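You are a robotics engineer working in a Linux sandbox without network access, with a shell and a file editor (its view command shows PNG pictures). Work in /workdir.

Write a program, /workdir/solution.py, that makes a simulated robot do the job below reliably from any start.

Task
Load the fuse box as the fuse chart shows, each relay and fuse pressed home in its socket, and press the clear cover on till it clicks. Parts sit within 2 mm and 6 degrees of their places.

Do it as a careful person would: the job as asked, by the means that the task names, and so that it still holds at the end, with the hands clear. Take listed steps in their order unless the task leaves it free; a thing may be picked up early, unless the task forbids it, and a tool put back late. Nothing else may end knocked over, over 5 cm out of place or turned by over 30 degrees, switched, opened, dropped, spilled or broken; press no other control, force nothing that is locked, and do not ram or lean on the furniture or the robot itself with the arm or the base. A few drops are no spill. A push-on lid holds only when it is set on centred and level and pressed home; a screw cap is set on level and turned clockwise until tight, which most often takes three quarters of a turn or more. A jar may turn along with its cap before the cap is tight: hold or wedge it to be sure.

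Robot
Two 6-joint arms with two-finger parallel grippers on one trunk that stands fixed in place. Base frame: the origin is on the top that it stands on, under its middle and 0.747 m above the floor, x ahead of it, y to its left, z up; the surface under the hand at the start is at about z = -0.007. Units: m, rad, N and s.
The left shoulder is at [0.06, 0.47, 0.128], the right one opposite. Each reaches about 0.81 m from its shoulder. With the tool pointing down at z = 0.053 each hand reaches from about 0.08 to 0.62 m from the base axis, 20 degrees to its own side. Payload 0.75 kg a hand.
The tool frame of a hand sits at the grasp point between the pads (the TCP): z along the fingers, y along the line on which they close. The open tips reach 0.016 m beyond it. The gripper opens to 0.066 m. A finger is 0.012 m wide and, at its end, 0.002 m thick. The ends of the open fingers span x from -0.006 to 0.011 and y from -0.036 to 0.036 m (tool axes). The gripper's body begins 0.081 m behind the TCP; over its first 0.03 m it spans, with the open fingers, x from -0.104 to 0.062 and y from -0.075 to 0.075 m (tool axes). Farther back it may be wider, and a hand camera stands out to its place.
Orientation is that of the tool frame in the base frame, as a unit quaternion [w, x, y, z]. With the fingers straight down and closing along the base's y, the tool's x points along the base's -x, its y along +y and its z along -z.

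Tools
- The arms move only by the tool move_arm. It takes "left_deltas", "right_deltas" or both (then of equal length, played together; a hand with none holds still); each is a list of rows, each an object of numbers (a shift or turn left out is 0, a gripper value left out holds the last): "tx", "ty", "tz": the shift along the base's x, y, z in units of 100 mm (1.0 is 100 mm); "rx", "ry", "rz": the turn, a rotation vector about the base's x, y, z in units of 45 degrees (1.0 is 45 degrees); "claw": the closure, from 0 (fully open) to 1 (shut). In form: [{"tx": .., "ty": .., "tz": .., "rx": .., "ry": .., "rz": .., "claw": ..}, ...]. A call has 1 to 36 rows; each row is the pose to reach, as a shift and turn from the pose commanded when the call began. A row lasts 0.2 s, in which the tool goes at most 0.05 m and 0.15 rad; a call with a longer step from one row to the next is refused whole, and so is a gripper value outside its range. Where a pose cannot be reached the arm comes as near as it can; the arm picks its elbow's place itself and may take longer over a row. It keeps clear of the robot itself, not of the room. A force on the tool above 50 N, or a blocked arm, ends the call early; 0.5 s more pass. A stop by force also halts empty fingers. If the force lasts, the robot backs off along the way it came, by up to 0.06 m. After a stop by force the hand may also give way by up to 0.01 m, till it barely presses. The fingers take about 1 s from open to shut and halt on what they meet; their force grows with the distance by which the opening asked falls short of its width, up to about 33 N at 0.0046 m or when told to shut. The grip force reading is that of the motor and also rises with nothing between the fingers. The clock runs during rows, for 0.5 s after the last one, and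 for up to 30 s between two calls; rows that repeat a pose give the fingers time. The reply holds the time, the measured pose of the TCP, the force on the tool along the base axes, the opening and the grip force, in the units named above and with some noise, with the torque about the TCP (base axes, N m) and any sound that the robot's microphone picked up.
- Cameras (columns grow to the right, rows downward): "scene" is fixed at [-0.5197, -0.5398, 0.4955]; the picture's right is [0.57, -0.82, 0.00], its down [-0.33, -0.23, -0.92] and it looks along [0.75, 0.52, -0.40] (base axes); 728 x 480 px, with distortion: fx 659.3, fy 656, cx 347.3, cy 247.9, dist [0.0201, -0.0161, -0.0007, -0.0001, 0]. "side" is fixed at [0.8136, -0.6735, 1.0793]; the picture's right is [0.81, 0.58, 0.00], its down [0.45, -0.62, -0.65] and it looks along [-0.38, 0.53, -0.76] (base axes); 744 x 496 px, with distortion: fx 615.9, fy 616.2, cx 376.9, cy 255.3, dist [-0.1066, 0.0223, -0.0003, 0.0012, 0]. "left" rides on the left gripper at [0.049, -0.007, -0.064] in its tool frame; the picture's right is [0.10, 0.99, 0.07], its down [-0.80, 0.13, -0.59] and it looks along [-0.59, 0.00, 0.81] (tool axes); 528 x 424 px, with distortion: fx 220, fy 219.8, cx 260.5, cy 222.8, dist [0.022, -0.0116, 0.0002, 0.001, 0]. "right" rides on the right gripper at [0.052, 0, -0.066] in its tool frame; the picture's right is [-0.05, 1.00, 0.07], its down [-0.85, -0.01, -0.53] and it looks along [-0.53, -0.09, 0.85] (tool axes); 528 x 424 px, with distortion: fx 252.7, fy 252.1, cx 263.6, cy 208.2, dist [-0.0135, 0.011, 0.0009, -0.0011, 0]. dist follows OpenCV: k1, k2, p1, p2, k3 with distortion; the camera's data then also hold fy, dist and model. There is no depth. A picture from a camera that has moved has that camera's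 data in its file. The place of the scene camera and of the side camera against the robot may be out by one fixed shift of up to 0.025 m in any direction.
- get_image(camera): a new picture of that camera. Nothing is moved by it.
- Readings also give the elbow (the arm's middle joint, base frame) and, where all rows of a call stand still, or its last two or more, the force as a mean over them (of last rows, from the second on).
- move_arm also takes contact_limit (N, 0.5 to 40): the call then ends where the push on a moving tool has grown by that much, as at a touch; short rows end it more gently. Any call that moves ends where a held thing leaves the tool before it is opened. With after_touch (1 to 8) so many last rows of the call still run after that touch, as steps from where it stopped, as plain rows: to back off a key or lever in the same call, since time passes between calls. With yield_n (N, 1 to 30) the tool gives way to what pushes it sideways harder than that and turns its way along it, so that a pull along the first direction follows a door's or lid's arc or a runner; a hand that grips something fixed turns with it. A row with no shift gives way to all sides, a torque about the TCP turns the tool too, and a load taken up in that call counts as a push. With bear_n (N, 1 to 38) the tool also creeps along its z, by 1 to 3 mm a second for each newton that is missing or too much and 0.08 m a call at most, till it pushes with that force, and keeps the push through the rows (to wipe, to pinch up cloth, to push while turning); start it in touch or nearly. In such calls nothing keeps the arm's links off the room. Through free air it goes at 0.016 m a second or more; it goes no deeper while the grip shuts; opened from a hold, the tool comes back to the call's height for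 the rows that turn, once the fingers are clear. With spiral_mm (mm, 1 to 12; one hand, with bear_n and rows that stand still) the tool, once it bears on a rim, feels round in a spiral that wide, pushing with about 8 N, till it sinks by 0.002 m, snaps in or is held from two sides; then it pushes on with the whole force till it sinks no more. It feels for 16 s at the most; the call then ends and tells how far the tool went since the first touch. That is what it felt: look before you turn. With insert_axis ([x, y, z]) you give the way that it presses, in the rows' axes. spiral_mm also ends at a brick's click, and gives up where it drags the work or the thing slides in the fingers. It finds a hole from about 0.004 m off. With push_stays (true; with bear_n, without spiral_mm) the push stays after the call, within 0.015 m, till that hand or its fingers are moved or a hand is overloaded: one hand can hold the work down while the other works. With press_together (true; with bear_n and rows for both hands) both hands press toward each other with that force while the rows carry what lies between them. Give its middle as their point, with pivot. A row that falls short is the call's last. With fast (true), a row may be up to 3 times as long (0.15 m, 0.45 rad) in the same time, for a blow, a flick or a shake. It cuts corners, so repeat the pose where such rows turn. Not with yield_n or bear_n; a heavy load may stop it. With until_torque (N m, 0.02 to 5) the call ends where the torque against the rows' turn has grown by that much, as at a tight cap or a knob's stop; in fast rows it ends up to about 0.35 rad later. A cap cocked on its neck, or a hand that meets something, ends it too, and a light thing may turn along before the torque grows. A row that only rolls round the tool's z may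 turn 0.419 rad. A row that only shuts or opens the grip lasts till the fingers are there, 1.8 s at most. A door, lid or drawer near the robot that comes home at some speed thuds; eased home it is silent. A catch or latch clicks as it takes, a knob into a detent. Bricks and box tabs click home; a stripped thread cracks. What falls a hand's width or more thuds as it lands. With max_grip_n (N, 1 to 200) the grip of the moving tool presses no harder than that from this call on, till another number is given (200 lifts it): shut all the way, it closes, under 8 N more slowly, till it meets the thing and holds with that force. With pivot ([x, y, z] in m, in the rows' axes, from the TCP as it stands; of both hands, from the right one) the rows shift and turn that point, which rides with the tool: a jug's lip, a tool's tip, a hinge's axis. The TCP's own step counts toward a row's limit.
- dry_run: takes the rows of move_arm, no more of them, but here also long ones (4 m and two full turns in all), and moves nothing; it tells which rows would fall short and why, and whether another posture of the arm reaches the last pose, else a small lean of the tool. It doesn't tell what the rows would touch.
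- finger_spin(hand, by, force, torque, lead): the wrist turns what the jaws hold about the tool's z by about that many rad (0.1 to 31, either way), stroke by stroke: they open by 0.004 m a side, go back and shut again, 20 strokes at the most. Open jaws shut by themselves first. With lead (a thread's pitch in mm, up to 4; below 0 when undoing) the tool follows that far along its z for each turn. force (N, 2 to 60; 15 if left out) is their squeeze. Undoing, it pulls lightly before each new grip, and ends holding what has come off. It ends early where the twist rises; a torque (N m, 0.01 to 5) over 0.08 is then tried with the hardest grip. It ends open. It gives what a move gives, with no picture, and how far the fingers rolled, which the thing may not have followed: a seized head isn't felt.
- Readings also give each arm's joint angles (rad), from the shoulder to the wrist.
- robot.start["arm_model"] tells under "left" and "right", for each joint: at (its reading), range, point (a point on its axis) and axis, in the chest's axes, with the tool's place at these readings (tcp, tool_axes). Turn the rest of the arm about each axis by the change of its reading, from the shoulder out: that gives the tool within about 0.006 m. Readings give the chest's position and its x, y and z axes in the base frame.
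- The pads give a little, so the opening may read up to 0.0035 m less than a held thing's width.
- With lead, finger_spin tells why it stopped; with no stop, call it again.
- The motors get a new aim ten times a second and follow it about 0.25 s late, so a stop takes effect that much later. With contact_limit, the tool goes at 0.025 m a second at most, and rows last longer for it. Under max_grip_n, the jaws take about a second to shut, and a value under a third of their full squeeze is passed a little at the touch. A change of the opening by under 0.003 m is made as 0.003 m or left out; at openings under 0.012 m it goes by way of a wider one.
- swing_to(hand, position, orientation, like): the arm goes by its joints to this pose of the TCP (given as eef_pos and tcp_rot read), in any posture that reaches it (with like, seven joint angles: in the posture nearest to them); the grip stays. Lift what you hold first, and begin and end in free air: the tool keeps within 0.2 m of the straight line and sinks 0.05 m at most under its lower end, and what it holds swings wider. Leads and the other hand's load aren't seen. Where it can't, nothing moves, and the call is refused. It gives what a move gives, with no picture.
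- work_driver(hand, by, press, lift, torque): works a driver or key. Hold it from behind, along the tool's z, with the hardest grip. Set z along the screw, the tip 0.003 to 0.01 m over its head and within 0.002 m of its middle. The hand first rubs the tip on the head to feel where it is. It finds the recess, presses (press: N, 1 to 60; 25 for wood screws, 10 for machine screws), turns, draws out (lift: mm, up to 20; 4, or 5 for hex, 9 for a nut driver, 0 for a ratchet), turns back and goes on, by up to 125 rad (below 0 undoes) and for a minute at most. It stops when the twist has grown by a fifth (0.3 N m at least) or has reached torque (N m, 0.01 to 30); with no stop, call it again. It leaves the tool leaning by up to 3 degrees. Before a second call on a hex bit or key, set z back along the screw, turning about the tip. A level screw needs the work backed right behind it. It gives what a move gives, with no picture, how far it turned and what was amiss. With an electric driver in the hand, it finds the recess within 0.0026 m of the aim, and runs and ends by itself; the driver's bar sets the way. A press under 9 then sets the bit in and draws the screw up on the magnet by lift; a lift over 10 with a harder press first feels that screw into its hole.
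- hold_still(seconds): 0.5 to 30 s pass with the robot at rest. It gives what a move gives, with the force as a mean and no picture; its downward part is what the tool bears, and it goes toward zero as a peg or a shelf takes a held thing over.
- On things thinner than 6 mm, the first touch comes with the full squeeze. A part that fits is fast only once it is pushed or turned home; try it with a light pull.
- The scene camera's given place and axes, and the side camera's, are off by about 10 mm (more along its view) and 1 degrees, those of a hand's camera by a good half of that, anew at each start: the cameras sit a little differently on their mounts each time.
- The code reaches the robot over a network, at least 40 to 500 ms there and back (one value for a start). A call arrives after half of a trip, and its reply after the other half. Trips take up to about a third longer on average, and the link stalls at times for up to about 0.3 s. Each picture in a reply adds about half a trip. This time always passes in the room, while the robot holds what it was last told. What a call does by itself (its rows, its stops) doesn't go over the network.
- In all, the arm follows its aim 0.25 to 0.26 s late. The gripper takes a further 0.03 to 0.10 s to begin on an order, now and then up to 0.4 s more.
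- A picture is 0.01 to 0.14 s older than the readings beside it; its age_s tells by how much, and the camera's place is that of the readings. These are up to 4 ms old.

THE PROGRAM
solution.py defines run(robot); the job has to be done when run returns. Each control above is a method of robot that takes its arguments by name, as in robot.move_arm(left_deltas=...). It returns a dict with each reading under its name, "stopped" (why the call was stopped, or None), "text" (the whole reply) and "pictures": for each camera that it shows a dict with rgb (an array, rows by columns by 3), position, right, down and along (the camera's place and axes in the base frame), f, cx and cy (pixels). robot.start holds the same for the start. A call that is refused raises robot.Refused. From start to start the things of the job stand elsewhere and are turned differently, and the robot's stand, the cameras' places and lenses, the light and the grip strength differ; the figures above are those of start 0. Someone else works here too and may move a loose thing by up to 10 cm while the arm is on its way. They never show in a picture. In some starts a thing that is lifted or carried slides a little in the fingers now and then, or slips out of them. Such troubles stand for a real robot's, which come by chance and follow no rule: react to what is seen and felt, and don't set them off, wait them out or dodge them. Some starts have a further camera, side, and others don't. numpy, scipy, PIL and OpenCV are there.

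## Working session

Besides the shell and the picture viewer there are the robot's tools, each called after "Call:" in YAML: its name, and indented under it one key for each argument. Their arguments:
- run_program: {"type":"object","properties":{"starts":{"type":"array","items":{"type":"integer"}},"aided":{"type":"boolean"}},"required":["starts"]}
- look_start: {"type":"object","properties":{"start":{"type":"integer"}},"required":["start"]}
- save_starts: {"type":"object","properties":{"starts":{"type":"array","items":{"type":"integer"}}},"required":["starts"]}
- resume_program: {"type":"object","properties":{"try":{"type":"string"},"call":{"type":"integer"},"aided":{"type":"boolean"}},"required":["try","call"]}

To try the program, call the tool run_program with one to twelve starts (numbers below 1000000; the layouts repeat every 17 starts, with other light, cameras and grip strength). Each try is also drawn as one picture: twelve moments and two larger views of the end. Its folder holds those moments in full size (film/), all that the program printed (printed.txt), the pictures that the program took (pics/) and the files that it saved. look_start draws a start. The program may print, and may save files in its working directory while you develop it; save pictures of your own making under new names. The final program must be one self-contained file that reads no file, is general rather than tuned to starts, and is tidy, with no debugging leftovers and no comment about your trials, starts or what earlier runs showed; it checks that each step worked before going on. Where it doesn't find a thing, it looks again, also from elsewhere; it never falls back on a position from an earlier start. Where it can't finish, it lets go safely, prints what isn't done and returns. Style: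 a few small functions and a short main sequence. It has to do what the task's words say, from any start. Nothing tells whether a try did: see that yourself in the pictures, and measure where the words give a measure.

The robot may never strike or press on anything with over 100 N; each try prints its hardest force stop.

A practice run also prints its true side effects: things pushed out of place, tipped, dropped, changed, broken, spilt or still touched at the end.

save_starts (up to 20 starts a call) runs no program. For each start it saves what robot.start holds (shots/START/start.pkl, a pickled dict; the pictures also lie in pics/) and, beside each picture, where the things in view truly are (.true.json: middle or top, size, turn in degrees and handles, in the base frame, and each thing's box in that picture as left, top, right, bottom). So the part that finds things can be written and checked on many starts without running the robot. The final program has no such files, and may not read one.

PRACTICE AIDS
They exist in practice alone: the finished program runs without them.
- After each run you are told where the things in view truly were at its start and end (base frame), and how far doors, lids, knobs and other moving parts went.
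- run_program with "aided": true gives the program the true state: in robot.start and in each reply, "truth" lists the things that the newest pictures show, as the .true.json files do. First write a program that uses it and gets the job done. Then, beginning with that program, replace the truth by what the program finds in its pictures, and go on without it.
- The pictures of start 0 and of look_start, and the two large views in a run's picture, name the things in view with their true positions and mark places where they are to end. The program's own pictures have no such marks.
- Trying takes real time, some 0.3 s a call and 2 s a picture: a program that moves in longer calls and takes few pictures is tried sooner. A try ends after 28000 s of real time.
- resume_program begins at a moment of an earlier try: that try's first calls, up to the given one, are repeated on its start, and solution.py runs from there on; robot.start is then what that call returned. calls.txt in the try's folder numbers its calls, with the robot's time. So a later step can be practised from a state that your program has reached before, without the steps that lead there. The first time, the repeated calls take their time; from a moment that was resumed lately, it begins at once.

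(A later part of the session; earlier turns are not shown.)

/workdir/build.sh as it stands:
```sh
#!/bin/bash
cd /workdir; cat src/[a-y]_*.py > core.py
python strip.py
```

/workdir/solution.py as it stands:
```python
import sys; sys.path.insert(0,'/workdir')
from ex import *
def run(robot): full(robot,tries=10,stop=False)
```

```bash
cd /workdir && ./build.sh && cp final.py solution.py && cp final.py old/final_053.py && cp -r src old/src053 && cat src/a_geometry.py src/b_arm.py src/c_box.py
```

```text
1803 lines
"""Loads the fuse box as its chart shows and presses the cover on.

Lengths are in metres and angles in radians; a pose is a 4 x 4 matrix in the base frame.
"""
from collections import namedtuple
from contextlib import contextmanager, suppress
from dataclasses import dataclass
from functools import lru_cache
from itertools import product

import cv2
import numpy as np
from numpy.linalg import inv, norm
from scipy import ndimage
from scipy.optimize import least_squares, linear_sum_assignment
from scipy.spatial import KDTree
from scipy.spatial.transform import Rotation

MM = 0.001
X, Y, Z = np.eye(3)


class Trouble(Exception):
    """A step did not work out."""


# ---------------------------------------------------------------- geometry

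def pose(place=(0, 0, 0), turn=(0, 0, 0)):
    """The pose at a place, turned by a rotation vector."""
    T = np.eye(4)
    T[:3, :3] = cv2.Rodrigues(np.array(turn, float))[0]
    T[:3, 3] = place
    return T


def spin(axis, angle):
    return pose(turn=axis * angle)


def turn_of(T):
    return Rotation.from_matrix(T[:3, :3]).as_rotvec()


def carry(T, points):
    return points @ T[:3, :3].T + T[:3, 3]


def nudged(T, step):
    """The pose shifted by step[:3] and turned in place by step[3:]."""
    return pose(T[:3, 3] + step[:3], step[3:6]) @ pose(-T[:3, 3]) @ T


def unit(v):
    return v / (norm(v, axis=-1, keepdims=True) + 1e-12)


def heading(v):
    return np.arctan2(v[1], v[0])


def lattice(low, high, step):
    """Points that fill a block, its faces included."""
    axes = [np.linspace(a, b, int(np.ceil(abs(b - a) / step)) + 1) for a, b in zip(low, high)]
    return np.array(list(product(*axes)))


# ---------------------------------------------------------------- the arm's build

UPPER_ARM, BEND = np.hypot(0.05955, 0.3), np.arctan2(0.05955, 0.3)
FOREARM, HAND = 0.3, 0.1998
JOINT_LOW = np.array([-3.05, -1.81, 0.42, -3.05, 0.2, -3.05])
JOINT_HIGH = np.array([3.05, 1.22, 3.1, 3.05, 2.19, 3.05])
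DOWN = spin(Y, np.pi)
OPEN = 0.0661


def shoulder(side):
    return np.array([0.06, 0.47 * side, 0.1282])


def links(side, q):
    """The frames of the six joints and of the tool; side is 1 on the left and -1 on the right."""
    steps = [pose(shoulder(side), Z * q[0]), spin(Y, q[1] + BEND),
             pose(Z * UPPER_ARM, Y * (q[2] - BEND - np.pi / 2)), pose(X * FOREARM, X * q[3]),
             spin(Y, q[4]), spin(X, q[5]), pose(X * HAND, Y * np.pi / 2)]
    for i in range(1, 7):
        steps[i] = steps[i - 1] @ steps[i]
    return steps


def joints_for(side, T):
    """The joint angles for a tool pose, or NaN where it is too far."""
    wrist = T[:3, 3] - HAND * T[:3, 2] - shoulder(side)
    d = norm(wrist)
    if not 0.05 < d < UPPER_ARM + FOREARM:
        return np.full(6, np.nan)
    lift = np.arccos(wrist[2] / d) - BEND - np.arccos((UPPER_ARM**2 + d**2 - FOREARM**2) / (2 * UPPER_ARM * d))
    elbow = BEND + np.arccos((d**2 - UPPER_ARM**2 - FOREARM**2) / (2 * UPPER_ARM * FOREARM))
    M = spin(Y, np.pi / 2 - lift - elbow) @ spin(Z, -heading(wrist)) @ T @ spin(Y, -np.pi / 2)
    return np.array([heading(wrist), lift, elbow, np.arctan2(M[1, 0], -M[2, 0]),
                     np.arccos(np.clip(M[0, 0], -1, 1)), np.arctan2(M[0, 1], M[0, 2])])


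def jacobian(side, q, point=(0, 0, 0)):
    """How a point of the tool shifts (three rows) and turns (three rows) with each joint."""
    frames = links(side, q)
    at = carry(frames[6], np.array(point))
    axes = [F[:3, k] for F, k in zip(frames, (2, 1, 1, 0, 1, 0))]
    return np.array([np.r_[np.cross(a, at - F[:3, 3]), a] for a, F in zip(axes, frames)]).T


def log(*what): print(*[w.round(1) if isinstance(w, np.ndarray) else round(w, 2) if isinstance(w, float) else w for w in what], file=open('log.txt', 'a'))  # DEV
# ---------------------------------------------------------------- moving an arm

SAG = np.array([0, 0.038, 0.033, 0.1, 0.03, 0])
DRAG = np.array([0.005, 0.012, 0.007, 0.004, 0.003, 0.006])
STIFFNESS = np.array([150, 330, 260, 60, 70, 10])


def between(side, a, b, pace=1.0):
    """Rows from one set of joint angles to another, at a share of the full speed."""
    poses = [links(side, q)[6] for q in np.linspace(a, b, 9)]
    steps = [inv(S) @ T for S, T in zip(poses, poses[1:])]
    rows = max(max(norm(S[:3, 3]) / 0.047, norm(turn_of(S)) / 0.142) * 8 for S in steps)
    return list(np.linspace(a, b, int(max(rows, abs(b - a).max() / 0.2) / pace) + 2)[1:])


class Arm:
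    """One arm: what it was told, what it reads, what it holds, and how its readings and camera are off."""

    def __init__(self, robot, name):
        self.robot, self.name, self.reply = robot, name, robot.start
        self.side = 1 if name == "left" else -1
        self.told, self.heard = self.read(), ""
        self.other = self.load = self.held = self.last_seen = None
        self.stated_mount = inv(self.read_pose()) @ camera_pose(robot.start["pictures"][name])
        self.mount, self.offsets, self.shift = self.stated_mount, np.zeros(6), np.zeros(3)
        self.gain, self.table = np.ones(3), None

    def reading(self, what):
        return np.array(self.reply[f"{self.name}_{what}"])

    def width(self):
        return float(self.reading("gripper_width"))

    def read_pose(self):
        return pose(self.reading("eef_pos"), Rotation.from_quat(np.roll(self.reading("tcp_rot"), -1)).as_rotvec())

    def read(self):
        return joints_for(self.side, self.read_pose())

    def place(self, q=None):
        """The true pose of the tool at these joint readings, or now."""
        return pose(self.shift) @ links(self.side, (self.read() if q is None else q) + self.offsets)[6]

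    def solve(self, T):
        """The joint readings at which the tool truly has this pose."""
        return joints_for(self.side, pose(-self.shift) @ T) - self.offsets

    def reaches(self, T, spare=0.06):
        q = self.solve(T)
        return np.all((JOINT_LOW + spare < q) & (q < JOINT_HIGH - spare))

    def sag(self, q):
        return SAG * jacobian(self.side, q, -0.1 * Z)[2]

    def reset(self):
        """Tells the arm outright to stay where it is, so that later rows start from a known command."""
        self.told = self.read() + self.sag(self.read())
        T = links(self.side, self.told)[6]
        with suppress(self.robot.Refused):
            self.reply = self.robot.swing_to(
                hand=self.name, position=T[:3, 3].tolist(), like=self.reading("joint angles").tolist(),
                orientation=np.roll(Rotation.from_matrix(T[:3, :3]).as_quat(), 1).tolist())

    def rows(self, path, width=None):
        start = links(self.side, self.told)[6]
        claw = {} if width is None else {"claw": float(np.clip(1 - width / OPEN, 0, 1))}
        poses = [links(self.side, q)[6] for q in path]
        deltas = [np.r_[(T - start)[:3, 3] * 10, turn_of(T @ inv(start)) * 4 / np.pi].tolist() for T in poses]
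        return {f"{self.name}_deltas": [dict(zip(("tx", "ty", "tz", "rx", "ry", "rz"), d)) | claw for d in deltas]}

    def play(self, goals, pace=1.0, width=None):
        """Commands the joints through these angles."""
        path = [q for a, b in zip([self.told, *goals], goals) for q in between(self.side, a, b, pace)]
        while path:
            now, path = path[:36], path[36:]
            self.reply = self.robot.move_arm(**self.rows(now, width))
            self.told, self.heard = now[-1], self.heard + str(self.reply.get("heard", ""))
            if self.reply["stopped"] or "out of reach" in self.reply["text"]:
                log('  STOP', self.reply["stopped"], [l for l in self.reply['text'].split('\n') if 'reach' in l])  # DEV
                why = self.reply["stopped"] or norm((self.place() - self.place(self.told))[:3, 3]) > 0.025 and "out of reach"
                for arm in (self, self.other):
                    arm.reset()
                if why:
                    raise Trouble(f"the {self.name} arm stopped: {why}")

    def glide(self, T, pace=0.3, push=0):
        """Goes straight to a nearby pose, past the joints' sag and friction, and then bears down by so many newtons."""
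        now, start = self.read(), self.place()
        step = np.r_[(T - start)[:3, 3], turn_of(T @ inv(start))]
        poses = [nudged(start, step * t) for t in np.linspace(0.1, 1, int(norm(step[:3]) / 0.013) + 2)]
        if not all(self.reaches(P, -0.05) for P in poses):
            raise Trouble(f"the {self.name} arm does not reach there")
        path = [self.solve(P) for P in poses]
        way = np.tanh((path[-1] - now) / 0.001)
        lag = np.clip(self.told - now - self.sag(now), -2 * DRAG, 2 * DRAG)
        goals = [q + self.sag(q) + lag + way * np.maximum(DRAG - lag * np.sign(way), 0) for q in path]
        self.play(goals + [goals[-1] - push * jacobian(self.side, path[-1], 0.012 * Z)[2] / STIFFNESS], pace)

    def swung(self, q, height):
        """Joint angles that put the tool so much higher by a turn of the shoulder alone."""
        return q + np.eye(6)[1] * height / jacobian(self.side, q)[2, 1]

    def dip(self, depth):
        """Sinks by the shoulder alone, so that the other joints stay stuck and the tool keeps its aim."""
        goal = (self.told + self.read() + self.sag(self.read())) / 2
        goal[1] = (self.swung(self.read(), -depth) + self.sag(self.read()) + DRAG)[1]
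        self.play([goal, goal], 0.2)

    def relax(self):
        """Stops pushing."""
        self.play([self.read() + self.sag(self.read())])

    def hone(self, T, within):
        """Goes to a nearby pose and corrects until it is met within so many millimetres, or the tool stands on something."""
        points = np.zeros((1, 3)) if self.load is None else carry(self.held, self.load.corners[0])
        for step, slack in enumerate(np.geomspace(1, 2.6, 9) * MM):
            if norm(carry(self.place() - T, points) / within, axis=1).mean() > slack:
                if step == 6:
                    self.reset()
                self.glide(T)
                log('    hone', (self.place() - T)[:3, 3] * 1e3, self.reading("contact_force"))  # DEV
                if self.reading("contact_force")[2] > 18:
                    return self.relax()

    def grip(self, width):
        self.play([self.told], width=width)

    def clicked(self):
        return "snap" in self.heard or "click" in self.heard

    def look(self, *others):
        """A picture, in which the fingers of other arms may show."""
        return View(self, self.robot.get_image(camera=self.name)["pictures"][self.name], others)


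# ---------------------------------------------------------------- pictures

def camera_pose(picture):
    axes = np.column_stack([picture["right"], picture["down"], picture["along"]])
    return pose(picture["position"], Rotation.from_matrix(axes).as_rotvec())


class View:
    """A hand camera's picture, freed of distortion, and the joint readings it was taken at."""

    def __init__(self, arm, picture, others=()):
        self.arm, self.width, self.labels = arm, arm.width(), None
        self.others = [(other.place(), other.width()) for other in others]
        self.q = joints_for(arm.side, camera_pose(picture) @ inv(arm.stated_mount))
        self.K = np.array([[picture["f"], 0, picture["cx"]], [0, picture.get("fy", picture["f"]), picture["cy"]], Z])
        self.size = picture["rgb"].shape[1::-1]
        maps = cv2.initUndistortRectifyMap(self.K, np.array(picture.get("dist", np.zeros(5))), None, self.K,
                                           self.size, cv2.CV_32F)
        self.rgb = cv2.remap(picture["rgb"], *maps, cv2.INTER_LANCZOS4, borderMode=cv2.BORDER_REPLICATE)
        self.locate()

    def locate(self):
        self.T = self.arm.place(self.q) @ self.arm.mount
        return self

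    def pixels(self, points, T=None):
        """Where points show in the picture; those behind the camera land far outside."""
        T = self.T if T is None else T
        p = (points - T[:3, 3]) @ T[:3, :3]
        return p[..., :2] / np.maximum(p[..., 2:], 1e-4) * self.K[[0, 1], [0, 1]] + self.K[:2, 2]

    def inside(self, uv, margin=2):
        return np.all((uv > margin) & (uv < np.array(self.size) - 1 - margin), -1)


def sample(image, uv, how=cv2.INTER_LINEAR):
    """The picture's values at a table of pixel places."""
    return cv2.remap(image, np.clip(uv, -99, 9999).astype(np.float32), None, how)


def edges_near(view, image, points, along, outward, reach):
    """For points on a thing's edges: where the picture falls off outward, the edge normals, and the contrast."""
    uv = view.pixels(points)
    normal = unit((view.pixels(points + along * 1e-4) - uv)[:, ::-1] * [1, -1])
    normal *= np.sign(((view.pixels(points + outward * 1e-4) - uv) * normal).sum(1))[:, None]
    steps = np.arange(-reach - 1, reach + 1.01, 0.5)
    profile = sample(image, uv[:, None] + steps[:, None] * normal[:, None], cv2.INTER_CUBIC)
    fall = profile[:, :-2] - profile[:, 2:]
    if fall.ndim == 3:
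        fall = norm(fall, axis=2)
    k = (fall[:, 1:-1] * np.exp(-0.5 * (steps[2:-2] / reach)**2)).argmax(1) + 1
    a, b, c = (fall[np.arange(len(k)), k + i] for i in (-1, 0, 1))
    found = steps[k + 1] + np.clip(0.25 * (a - c) / np.minimum(a - 2 * b + c, -1e-6), -1, 1)
    return uv + found[:, None] * normal, normal, b * ((b >= a) & (b >= c) & view.inside(uv, reach + 2))


# ---------------------------------------------------------------- the box (millimetres, at its nominal size)

# The fuse chart, seen from the yellow label, from left to right and from the back row to the front.
CHART = [[("power", "black"), ("micro", "grey"), ("power", "black"), ("micro", "grey"), ("power", "black")],
         [("large", colour) for colour in ("orange", "yellow", "blue", "green", "red")],
         [("small", colour) for colour in ("red", "green", "blue", "tan", "yellow", "red")]]
ROWS = [(39, 43.9, 43.5), (39, 0, 43.5), (32, -40, 38)]  # pitch, y and height of each row's sockets
SOCKET_TOP = {"power": (32.35, 26.15), "micro": (27.4, 19.7), "large": (33.4, 13.3), "small": (23.3, 9.5)}
BODY = {"power": (28, 22, 26.8), "micro": (23, 15.5, 26), "large": (29.2, 8.9, 21.5), "small": (19.1, 5.1, 12.5)}
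BLADE = {"power": (6.3, 0.8, 11), "micro": (4.8, 0.8, 11), "large": (8.2, 0.8, 12.6), "small": (5.2, 0.65, 6.5)}
BLADE_PLACES = {"power": list(product((-8, 8), (-5.5, 5.5))), "micro": list(product((-6, 6), (-4, 4))),
                "large": [(-8.2, 0), (8.2, 0)], "small": [(-4.65, 0), (4.65, 0)]}
SOCKETS = [(kind, colour, np.array([(i - (len(row) - 1) / 2) * pitch, y, z]))
           for row, (pitch, y, z) in zip(CHART, ROWS) for i, (kind, colour) in enumerate(row)]


def box_patches(sockets):
    """Middle, size and brightness of each socket's top and slots."""
    for kind, _, middle in sockets:
        yield middle, np.array([*SOCKET_TOP[kind], 0]), 1
        for x, y in BLADE_PLACES[kind]:
            yield middle + (x, y, 0), np.array([BLADE[kind][0] + 1.6, 1.8, 0]), -1


def box_edges(sockets=SOCKETS):
    """Points on the patches' edges, with the way along the edge and the way to its dark side."""
    found = []
    for (middle, size, bright), s in product(box_patches(sockets), (-1, 1)):
        for t in np.linspace(-0.38, 0.38, 7) if bright > 0 else (-0.2, 0, 0.2):
            found.append(((middle + size * (t, s / 2, 0)) * MM, X, Y * s * bright))
        for t in np.linspace(-0.25, 0.25, 4) if bright > 0 else (0,):
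            found.append(((middle + size * (s / 2, t, 0)) * MM, Y, X * s * bright))
    return np.transpose(found, (1, 0, 2))


def plan_view(view, image, T, half, step):
    """The picture as laid onto the xy plane of a pose."""
    x, y = np.meshgrid(np.arange(-half[0], half[0]), np.arange(-half[1], half[1]))
    return sample(image, view.pixels(carry(T, np.dstack([x, y, 0 * x]) * step)))


def detail(image):
    return np.float32(image) - cv2.GaussianBlur(np.float32(image), (0, 0), 5)


def match_box(view, guess, half, turns):
    """Looks for the pattern of sockets around a guess; gives the match and where the sockets seem to be."""
    level = guess @ pose(Z * 0.042)
    grey = plan_view(view, cv2.GaussianBlur(view.rgb.min(2), (0, 0), 0.7), level, half, 2 * MM)
    grey, best = detail(np.sqrt(grey + np.indices(grey.shape)[0] % 2)), (-1, None)
    for turn, size in product(turns, np.arange(0.8, 1.22, 0.04)):
        S = spin(Z, turn)[:3, :3] * [size, size, 0]
        pattern = np.zeros((60, 100), np.uint8)
        for middle, extent, bright in box_patches(SOCKETS):
            if bright > 0:
                corners = (middle + extent * [[-.5, -.5, 0], [.5, -.5, 0], [.5, .5, 0], [-.5, .5, 0]]) @ S.T
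                cv2.fillConvexPoly(pattern, np.int32((corners[:, :2] / 2 + (50, 30)) * 16), 255, cv2.LINE_8, 4)
        _, match, _, at = cv2.minMaxLoc(cv2.matchTemplate(grey, detail(pattern), cv2.TM_CCOEFF_NORMED))
        if match > best[0]:
            shift = np.r_[np.add(at, (50, 30)) - half, 0] * 2
            best = match, carry(level, (np.array([s[2] for s in SOCKETS]) @ S.T + shift) * MM)
    return best


def fit_box(view, T, scale=1.0, reaches=(6, 4, 3, 2, 2)):
    """Lays the box's edges onto the picture; gives its pose and the edge points that fit."""
    points, along, outward = box_edges()
    grey = view.rgb.mean(2, dtype=np.float32)
    for reach in reaches:
        R = T[:3, :3].T
        uv, normal, contrast = edges_near(view, grey, carry(T, points * scale), along @ R, outward @ R, reach)
        seen = contrast > 6
        if seen.sum() < 30:
            return T, points[:0]

        def misses(step):
            return ((view.pixels(carry(nudged(T, step), points[seen] * scale)) - uv[seen]) * normal[seen]).sum(1)
        fit = least_squares(misses, np.zeros(6), loss="cauchy", f_scale=reach / 5, x_scale=[MM] * 3 + [0.01] * 3,
                            max_nfev=15)
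        T = nudged(T, fit.x)
    return T, points[seen][abs(fit.fun) < 0.6]


def sight_box(view, guess, half=(80, 60), turns=np.radians([-8, -4, 0, 4, 8])):
    """Finds the box in one picture, taking it to be of nominal size."""
    middles = np.array([s[2] for s in SOCKETS]) * MM
    uv = view.pixels(match_box(view, guess, half, turns)[1])
    step = least_squares(lambda s: np.r_[np.ravel(view.pixels(carry(nudged(guess, s), middles)) - uv), s[3:5] * 300],
                         np.zeros(6), loss="soft_l1").x
    return fit_box(view, nudged(guess, step))


def search_box(view):
    """Finds the box anywhere in front of the robot, turned any way."""
    guesses = [pose((0.3, 0, 0), Z * a) for a in np.radians(np.arange(0, 360, 5))]
    matches = sorted(((*match_box(view, G, (130, 130), [0]), G) for G in guesses), key=lambda m: -m[0])
    fits = [sight_box(view, pose(middles.mean(0) * (1, 1, 0), turn_of(G))) for _, middles, G in matches[:6]]
    return max(fits, key=lambda fit: len(fit[1]))


def calibrate(arms, views, guess):
    """Finds the joint offsets, arm places and camera mounts that make all pictures of the box agree.

    Gives the box's pose and its size against the nominal one.
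    """
    sightings = [(view, *sight_box(view, guess)) for view in views]
    marks = [(view, points[::12], view.pixels(carry(T, points[::12]))) for view, T, points in sightings if len(points) > 330]
    spread = np.r_[1, 1, 1, 1, 0.05, np.tile([0.04] * 5 + [0.003] * 3 + [0.006] * 3 + [0.03] * 3, 2)]

    def misses(x):
        for arm, e in zip(arms, x[5:].reshape(2, -1)):
            arm.offsets, arm.shift, arm.mount = np.r_[e[:5], 0], e[5:8], nudged(arm.stated_mount, e[8:])
        box = nudged(guess, np.r_[x[:3], 0, 0, x[3]])
        return [np.ravel(view.locate().pixels(carry(box, points * (1 + x[4]))) - uv) for view, points, uv in marks]

    x = np.zeros(len(spread))
    for limit in (2, 0.7, 0.7):
        if min(sum(view.arm is arm for view, _, _ in marks) for arm in arms) < 6:
            raise Trouble("the box was not seen well enough")
        x = least_squares(lambda x: np.concatenate(misses(x) + [x / spread / 2]), x,
                          x_scale=np.minimum(spread, 0.03), loss="soft_l1", f_scale=limit).x
        marks = [mark for mark, miss in zip(marks, misses(x)) if np.sqrt(np.mean(miss**2)) < limit]
    print('calibration rms', np.concatenate(misses(x)).std().round(2), len(marks))  # DEV
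    return nudged(guess, np.r_[x[:3], 0, 0, x[3]]), 1 + x[4]


def finger_point(side, width, up, across, out, flare=0.18):
    """A point of a finger: up from its tip, and from 0 to 1 across its pad and out from it."""
    x = (8.5 * MM + 0.27 * up) * across - (1.5 * MM + flare * up) * (1 - across)
    return np.array([x, side * (width / 2 + out * (MM + 0.3 * up)), 15.3 * MM - up])


def calibrate_roll(arm, views):
    """Finds the last joint's offset from where the open fingers show in the pictures."""
    view = views[0].locate()
    dark = -np.sqrt(np.percentile([v.rgb.mean(2, dtype=np.float32) for v in views], 85, axis=0)).astype(np.float32)
    places = [(side, OPEN, up, k, k) for side in (-1, 1) for k in (0, 1) for up in np.arange(2, 26) * MM]
    points = np.array([finger_point(*p) for p in places])
    along = unit(np.array([finger_point(s, w, 0, a, o) for s, w, _, a, o in places]) - points)
    outward = unit(points - np.array([finger_point(s, w, up, 0.5, 0.5) for s, w, up, _, _ in places]))
    tool = arm.place(view.q)

    def contrast(roll):
        inner, outer = sample(dark, view.pixels(carry(tool @ spin(Z, roll), points + outward * [[[-MM]], [[MM]]])))
        return np.mean(inner - outer)

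    T = tool @ spin(Z, max(np.arange(-0.25, 0.25, 0.01), key=contrast))
    uv, normal, _ = edges_near(view, dark, carry(T, points), along @ T[:3, :3].T, outward @ T[:3, :3].T, 4)
    x = least_squares(lambda x: np.r_[((view.pixels(carry(T @ pose(x[:3] * MM, Z * x[3]), points)) - uv) * normal).sum(1),
                                      x[:3]], np.zeros(4), loss="soft_l1").x
    roll = turn_of(inv(tool) @ T)[2] + x[3]
    print('roll', x[:3].round(1), np.degrees(roll).round(1))  # DEV
    arm.offsets[5] += roll
    arm.mount = spin(Z, -roll) @ arm.mount
    for view in views:
        view.locate()
```

Call:
run_program:
  starts: [200,201,202,203]

```text
start 200: the program ran to its end; ended at 1888 s after 1112 calls; force stops 0; side effects: none; picture: runs/054_start200/film.png
truly, at the start (base frame, m): fuse box middle [0.245, -0.053, 0.017], turned -174.0 degrees; power relay middle [0.253, 0.107, 0.006], turned 19.0 degrees; micro relay middle [0.177, 0.044, 0.003], turned -170.0 degrees; power relay middle [0.367, 0.158, 0.006], turned 87.0 degrees; micro relay middle [0.161, 0.108, 0.013], turned -127.0 degrees; power relay middle [0.446, 0.059, 0.006], turned -105.0 degrees; large blade fuse middle [0.257, 0.247, 0.0], turned -101.0 degrees; large blade fuse middle [0.309, 0.342, 0.0], turned 97.0 degrees; large blade fuse middle [0.381, 0.044, 0.0], turned 97.0 degrees; large blade fuse middle [0.131, 0.176, 0.014], turned 111.0 degrees; large blade fuse middle [0.236, 0.309, 0.0], turned -75.0 degrees; small blade fuse middle [0.434, -0.047, -0.002], turned -175.0 degrees; small blade fuse middle [0.394, -0.048, -0.002], turned 168.0 degrees; small blade fuse middle [0.206, -0.345, -0.002], turned -156.0 degrees; small blade fuse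 middle [0.289, -0.298, 0.008], turned 21.0 degrees; small blade fuse middle [0.281, -0.175, -0.002], turned 75.0 degrees
truly, at the end (base frame, m): fuse box middle [0.242, -0.046, 0.017], turned -177.0 degrees; power relay middle [0.322, -0.085, 0.047], turned -177.0 degrees; micro relay middle [0.283, -0.087, 0.046], turned -177.0 degrees; power relay middle [0.245, -0.09, 0.047], turned -177.0 degrees; micro relay middle [0.206, -0.092, 0.047], turned -177.0 degrees; power relay middle [0.167, -0.094, 0.047], turned -177.0 degrees; large blade fuse middle [0.32, -0.041, 0.043], turned -177.0 degrees; large blade fuse middle [0.281, -0.044, 0.043], turned -177.0 degrees; large blade fuse middle [0.242, -0.046, 0.044], turned -177.0 degrees; large blade fuse middle [0.203, -0.048, 0.043], turned 3.0 degrees; large blade fuse middle [0.165, -0.051, 0.043], turned -177.0 degrees; small blade fuse middle [0.161, -0.011, 0.036], turned -177.0 degrees; small blade fuse middle [0.287, -0.003, 0.036], turned -177.0 degrees; small blade fuse middle [0.256, -0.005, 0.036], turned -177.0 degrees; small blade fuse middle [0.224, -0.007, 0.036], turned -177.0 degrees; small blade fuse middle [0.192, -0.009, 0.036], turned -177.0 degrees
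A step failed: the black power relay is not where it was seen
The fuse box is loaded and its cover is on.

start 201: the program ran to its end; ended at 2499 s after 1848 calls; force stops 0; side effects: none; picture: runs/054_start201/film.png
truly, at the start (base frame, m): fuse box middle [0.25, -0.071, 0.013], turned -81.0 degrees; power relay middle [0.312, 0.254, 0.01], turned 155.0 degrees; micro relay middle [0.367, 0.205, -0.002], turned -28.0 degrees; power relay middle [0.131, 0.27, 0.012], turned 160.0 degrees; micro relay middle [0.236, 0.304, 0.009], turned -92.0 degrees; power relay middle [0.189, 0.355, 0.002], turned 110.0 degrees; large blade fuse middle [0.053, 0.322, -0.005], turned -137.0 degrees; large blade fuse middle [0.106, 0.17, -0.005], turned 1.0 degrees; large blade fuse middle [0.373, 0.086, -0.005], turned 70.0 degrees; large blade fuse middle [0.087, -0.007, -0.005], turned -140.0 degrees; large blade fuse middle [0.375, -0.113, -0.005], turned -170.0 degrees; small blade fuse middle [0.206, -0.569, -0.007], turned 179.0 degrees; small blade fuse middle [0.229, -0.298, 0.003], turned -68.0 degrees; small blade fuse middle [0.141, -0.074, -0.007], turned -66.0 degrees; small blade fuse middle [0.05, -0.143, -0.007], turned -142.0 degrees; small blade fuse middle [0.217, -0.387, 0.003], turned 57.0 degrees
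truly, at the end (base frame, m): fuse box middle [0.261, -0.102, 0.013], turned -84.0 degrees; power relay middle [0.089, -0.086, 0.005], turned -95.0 degrees; micro relay middle [0.312, -0.139, 0.044], turned -84.0 degrees; power relay middle [0.308, -0.097, 0.045], turned -84.0 degrees; micro relay middle [0.303, -0.056, 0.044], turned -84.0 degrees; power relay middle [0.299, -0.015, 0.045], turned -84.0 degrees; large blade fuse middle [0.252, -0.02, 0.041], turned -84.0 degrees; large blade fuse middle [0.256, -0.061, 0.041], turned -84.0 degrees; large blade fuse middle [0.261, -0.103, 0.041], turned -84.0 degrees; large blade fuse middle [0.266, -0.144, 0.041], turned -84.0 degrees; large blade fuse middle [0.27, -0.185, 0.042], turned -84.0 degrees; small blade fuse middle [0.209, -0.022, 0.034], turned -84.0 degrees; small blade fuse middle [0.213, -0.056, 0.034], turned -84.0 degrees; small blade fuse middle [0.217, -0.09, 0.034], turned 96.0 degrees; small blade fuse middle [0.224, -0.158, 0.034], turned -84.0 degrees; small blade fuse middle [0.228, -0.192, 0.034], turned 96.0 degrees
A step failed: the left arm stopped: stopped in row 12 (left hand): the held thing le
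A step failed: the black power relay is not where it was seen
A step failed: the black power relay did not sit right in the fingers
A step failed: the black power relay is not where it was seen
A step failed: the black power relay did not sit right in the fingers
A step failed: the black power relay did not sit right in the fingers
A step failed: the black power relay did not sit right in the fingers
A step failed: the black power relay did not sit right in the fingers
A step failed: the black power relay did not sit right in the fingers
A step failed: the black power relay did not sit right in the fingers
Not done: black power relay, cover

start 202: the program ran to its end; ended at 2368 s after 1327 calls; force stops 0; side effects: none; picture: runs/054_start202/film.png
truly, at the start (base frame, m): fuse box middle [0.222, -0.09, 0.019], turned -176.0 degrees; power relay middle [0.383, 0.087, 0.008], turned 179.0 degrees; micro relay middle [0.046, 0.268, 0.015], turned 97.0 degrees; power relay middle [0.328, 0.275, 0.008], turned 16.0 degrees; micro relay middle [0.2, 0.231, 0.015], turned 16.0 degrees; power relay middle [0.055, 0.16, 0.018], turned -85.0 degrees; large blade fuse middle [0.228, 0.148, 0.006], turned 76.0 degrees; large blade fuse middle [0.221, 0.369, 0.002], turned -91.0 degrees; large blade fuse middle [0.099, 0.243, 0.016], turned -81.0 degrees; large blade fuse middle [0.247, 0.26, 0.002], turned 50.0 degrees; large blade fuse middle [0.094, 0.019, 0.002], turned 26.0 degrees; small blade fuse middle [0.295, -0.286, 0.0], turned -25.0 degrees; small blade fuse middle [0.402, -0.095, 0.0], turned -85.0 degrees; small blade fuse middle [0.225, -0.398, 0.01], turned -6.0 degrees; small blade fuse middle [0.406, 0.012, 0.0], turned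 179.0 degrees; small blade fuse middle [0.28, -0.417, 0.0], turned -145.0 degrees
truly, at the end (base frame, m): fuse box middle [0.224, -0.09, 0.019], turned -175.0 degrees; power relay middle [0.152, -0.139, 0.048], turned -175.0 degrees; micro relay middle [0.265, -0.13, 0.047], turned -175.0 degrees; power relay middle [0.303, -0.126, 0.048], turned -175.0 degrees; micro relay middle [0.19, -0.136, 0.047], turned -175.0 degrees; power relay middle [0.227, -0.133, 0.048], turned -175.0 degrees; large blade fuse middle [0.299, -0.084, 0.044], turned -175.0 degrees; large blade fuse middle [0.262, -0.087, 0.044], turned -175.0 degrees; large blade fuse middle [0.224, -0.09, 0.044], turned -175.0 degrees; large blade fuse middle [0.186, -0.093, 0.044], turned -175.0 degrees; large blade fuse middle [0.148, -0.096, 0.045], turned -175.0 degrees; small blade fuse middle [0.143, -0.058, 0.038], turned -175.0 degrees; small blade fuse middle [0.267, -0.048, 0.038], turned -175.0 degrees; small blade fuse middle [0.236, -0.05, 0.038], turned -175.0 degrees; small blade fuse middle [0.205, -0.053, 0.038], turned -175.0 degrees; small blade fuse middle [0.174, -0.055, 0.037], turned -175.0 degrees
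A step failed: the black power relay is not where it was seen
A step failed: the red small fuse did not go into its place
A step failed: the blue small fuse is not where it was seen
A step failed: the fingers did not get round the red small fuse
The fuse box is loaded and its cover is on.

start 203: the program ran to its end; ended at 2245 s after 1202 calls; force stops 0; side effects: none; picture: runs/054_start203/film.png
truly, at the start (base frame, m): fuse box middle [0.334, 0.006, 0.017], turned -95.0 degrees; power relay middle [0.369, 0.383, 0.016], turned -72.0 degrees; micro relay middle [0.189, 0.281, 0.003], turned -171.0 degrees; power relay middle [0.293, 0.42, 0.006], turned -112.0 degrees; micro relay middle [0.512, 0.191, 0.003], turned 107.0 degrees; power relay middle [0.206, 0.033, 0.006], turned -28.0 degrees; large blade fuse middle [0.138, 0.319, 0.0], turned -113.0 degrees; large blade fuse middle [0.35, 0.164, 0.0], turned -8.0 degrees; large blade fuse middle [0.45, 0.151, 0.0], turned -166.0 degrees; large blade fuse middle [0.088, 0.053, 0.0], turned 51.0 degrees; large blade fuse middle [0.482, 0.25, 0.0], turned 157.0 degrees; small blade fuse middle [0.452, -0.022, -0.002], turned -27.0 degrees; small blade fuse middle [0.134, -0.192, -0.002], turned -26.0 degrees; small blade fuse middle [0.124, -0.29, -0.002], turned 138.0 degrees; small blade fuse middle [0.475, -0.177, -0.002], turned -126.0 degrees; small blade fuse middle [0.381, -0.149, -0.002], turned -12.0 degrees
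truly, at the end (base frame, m): fuse box middle [0.334, 0.004, 0.017], turned -95.0 degrees; power relay middle [0.384, 0.075, 0.045], turned 85.0 degrees; micro relay middle [0.373, -0.038, 0.045], turned -95.0 degrees; power relay middle [0.37, -0.076, 0.045], turned -95.0 degrees; micro relay middle [0.38, 0.037, 0.045], turned 85.0 degrees; power relay middle [0.377, -0.001, 0.045], turned -95.0 degrees; large blade fuse middle [0.341, 0.078, 0.042], turned -95.0 degrees; large blade fuse middle [0.338, 0.041, 0.042], turned -95.0 degrees; large blade fuse middle [0.334, 0.003, 0.042], turned -95.0 degrees; large blade fuse middle [0.331, -0.034, 0.042], turned 85.0 degrees; large blade fuse middle [0.327, -0.072, 0.042], turned -95.0 degrees; small blade fuse middle [0.289, -0.07, 0.035], turned -95.0 degrees; small blade fuse middle [0.3, 0.053, 0.035], turned -95.0 degrees; small blade fuse middle [0.297, 0.023, 0.035], turned -95.0 degrees; small blade fuse middle [0.294, -0.008, 0.035], turned -95.0 degrees; small blade fuse middle [0.292, -0.039, 0.035], turned 85.0 degrees
A step failed: the red small fuse did not go into its place
A step failed: the green small fuse did not go into its place
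A step failed: the tan small fuse did not go into its place
The fuse box is loaded and its cover is on.
```

```bash
cd /workdir && ls runs/054_start201 runs/054_start201/pics | head -20 && ls runs/054_start201/pics | wc -l && grep -n -i "stopped\|left the" runs/054_start201/calls.txt | head && head -5 runs/054_start201/calls.txt | cut -c1-200
```

```text
runs/054_start201:
calls.txt
film
film.png
pics
printed.txt
solution.py

runs/054_start201/pics:
000_left.json
000_left.png
000_right.json
000_right.png
000_scene.json
000_scene.png
000_side.json
000_side.png
007_left.json
007_left.png
010_left.json
1096
1 0.8 s swing_to
2 1.6 s swing_to
3 3.4 s move_arm
4 3.5 s dry_run
5 6.5 s move_arm
```

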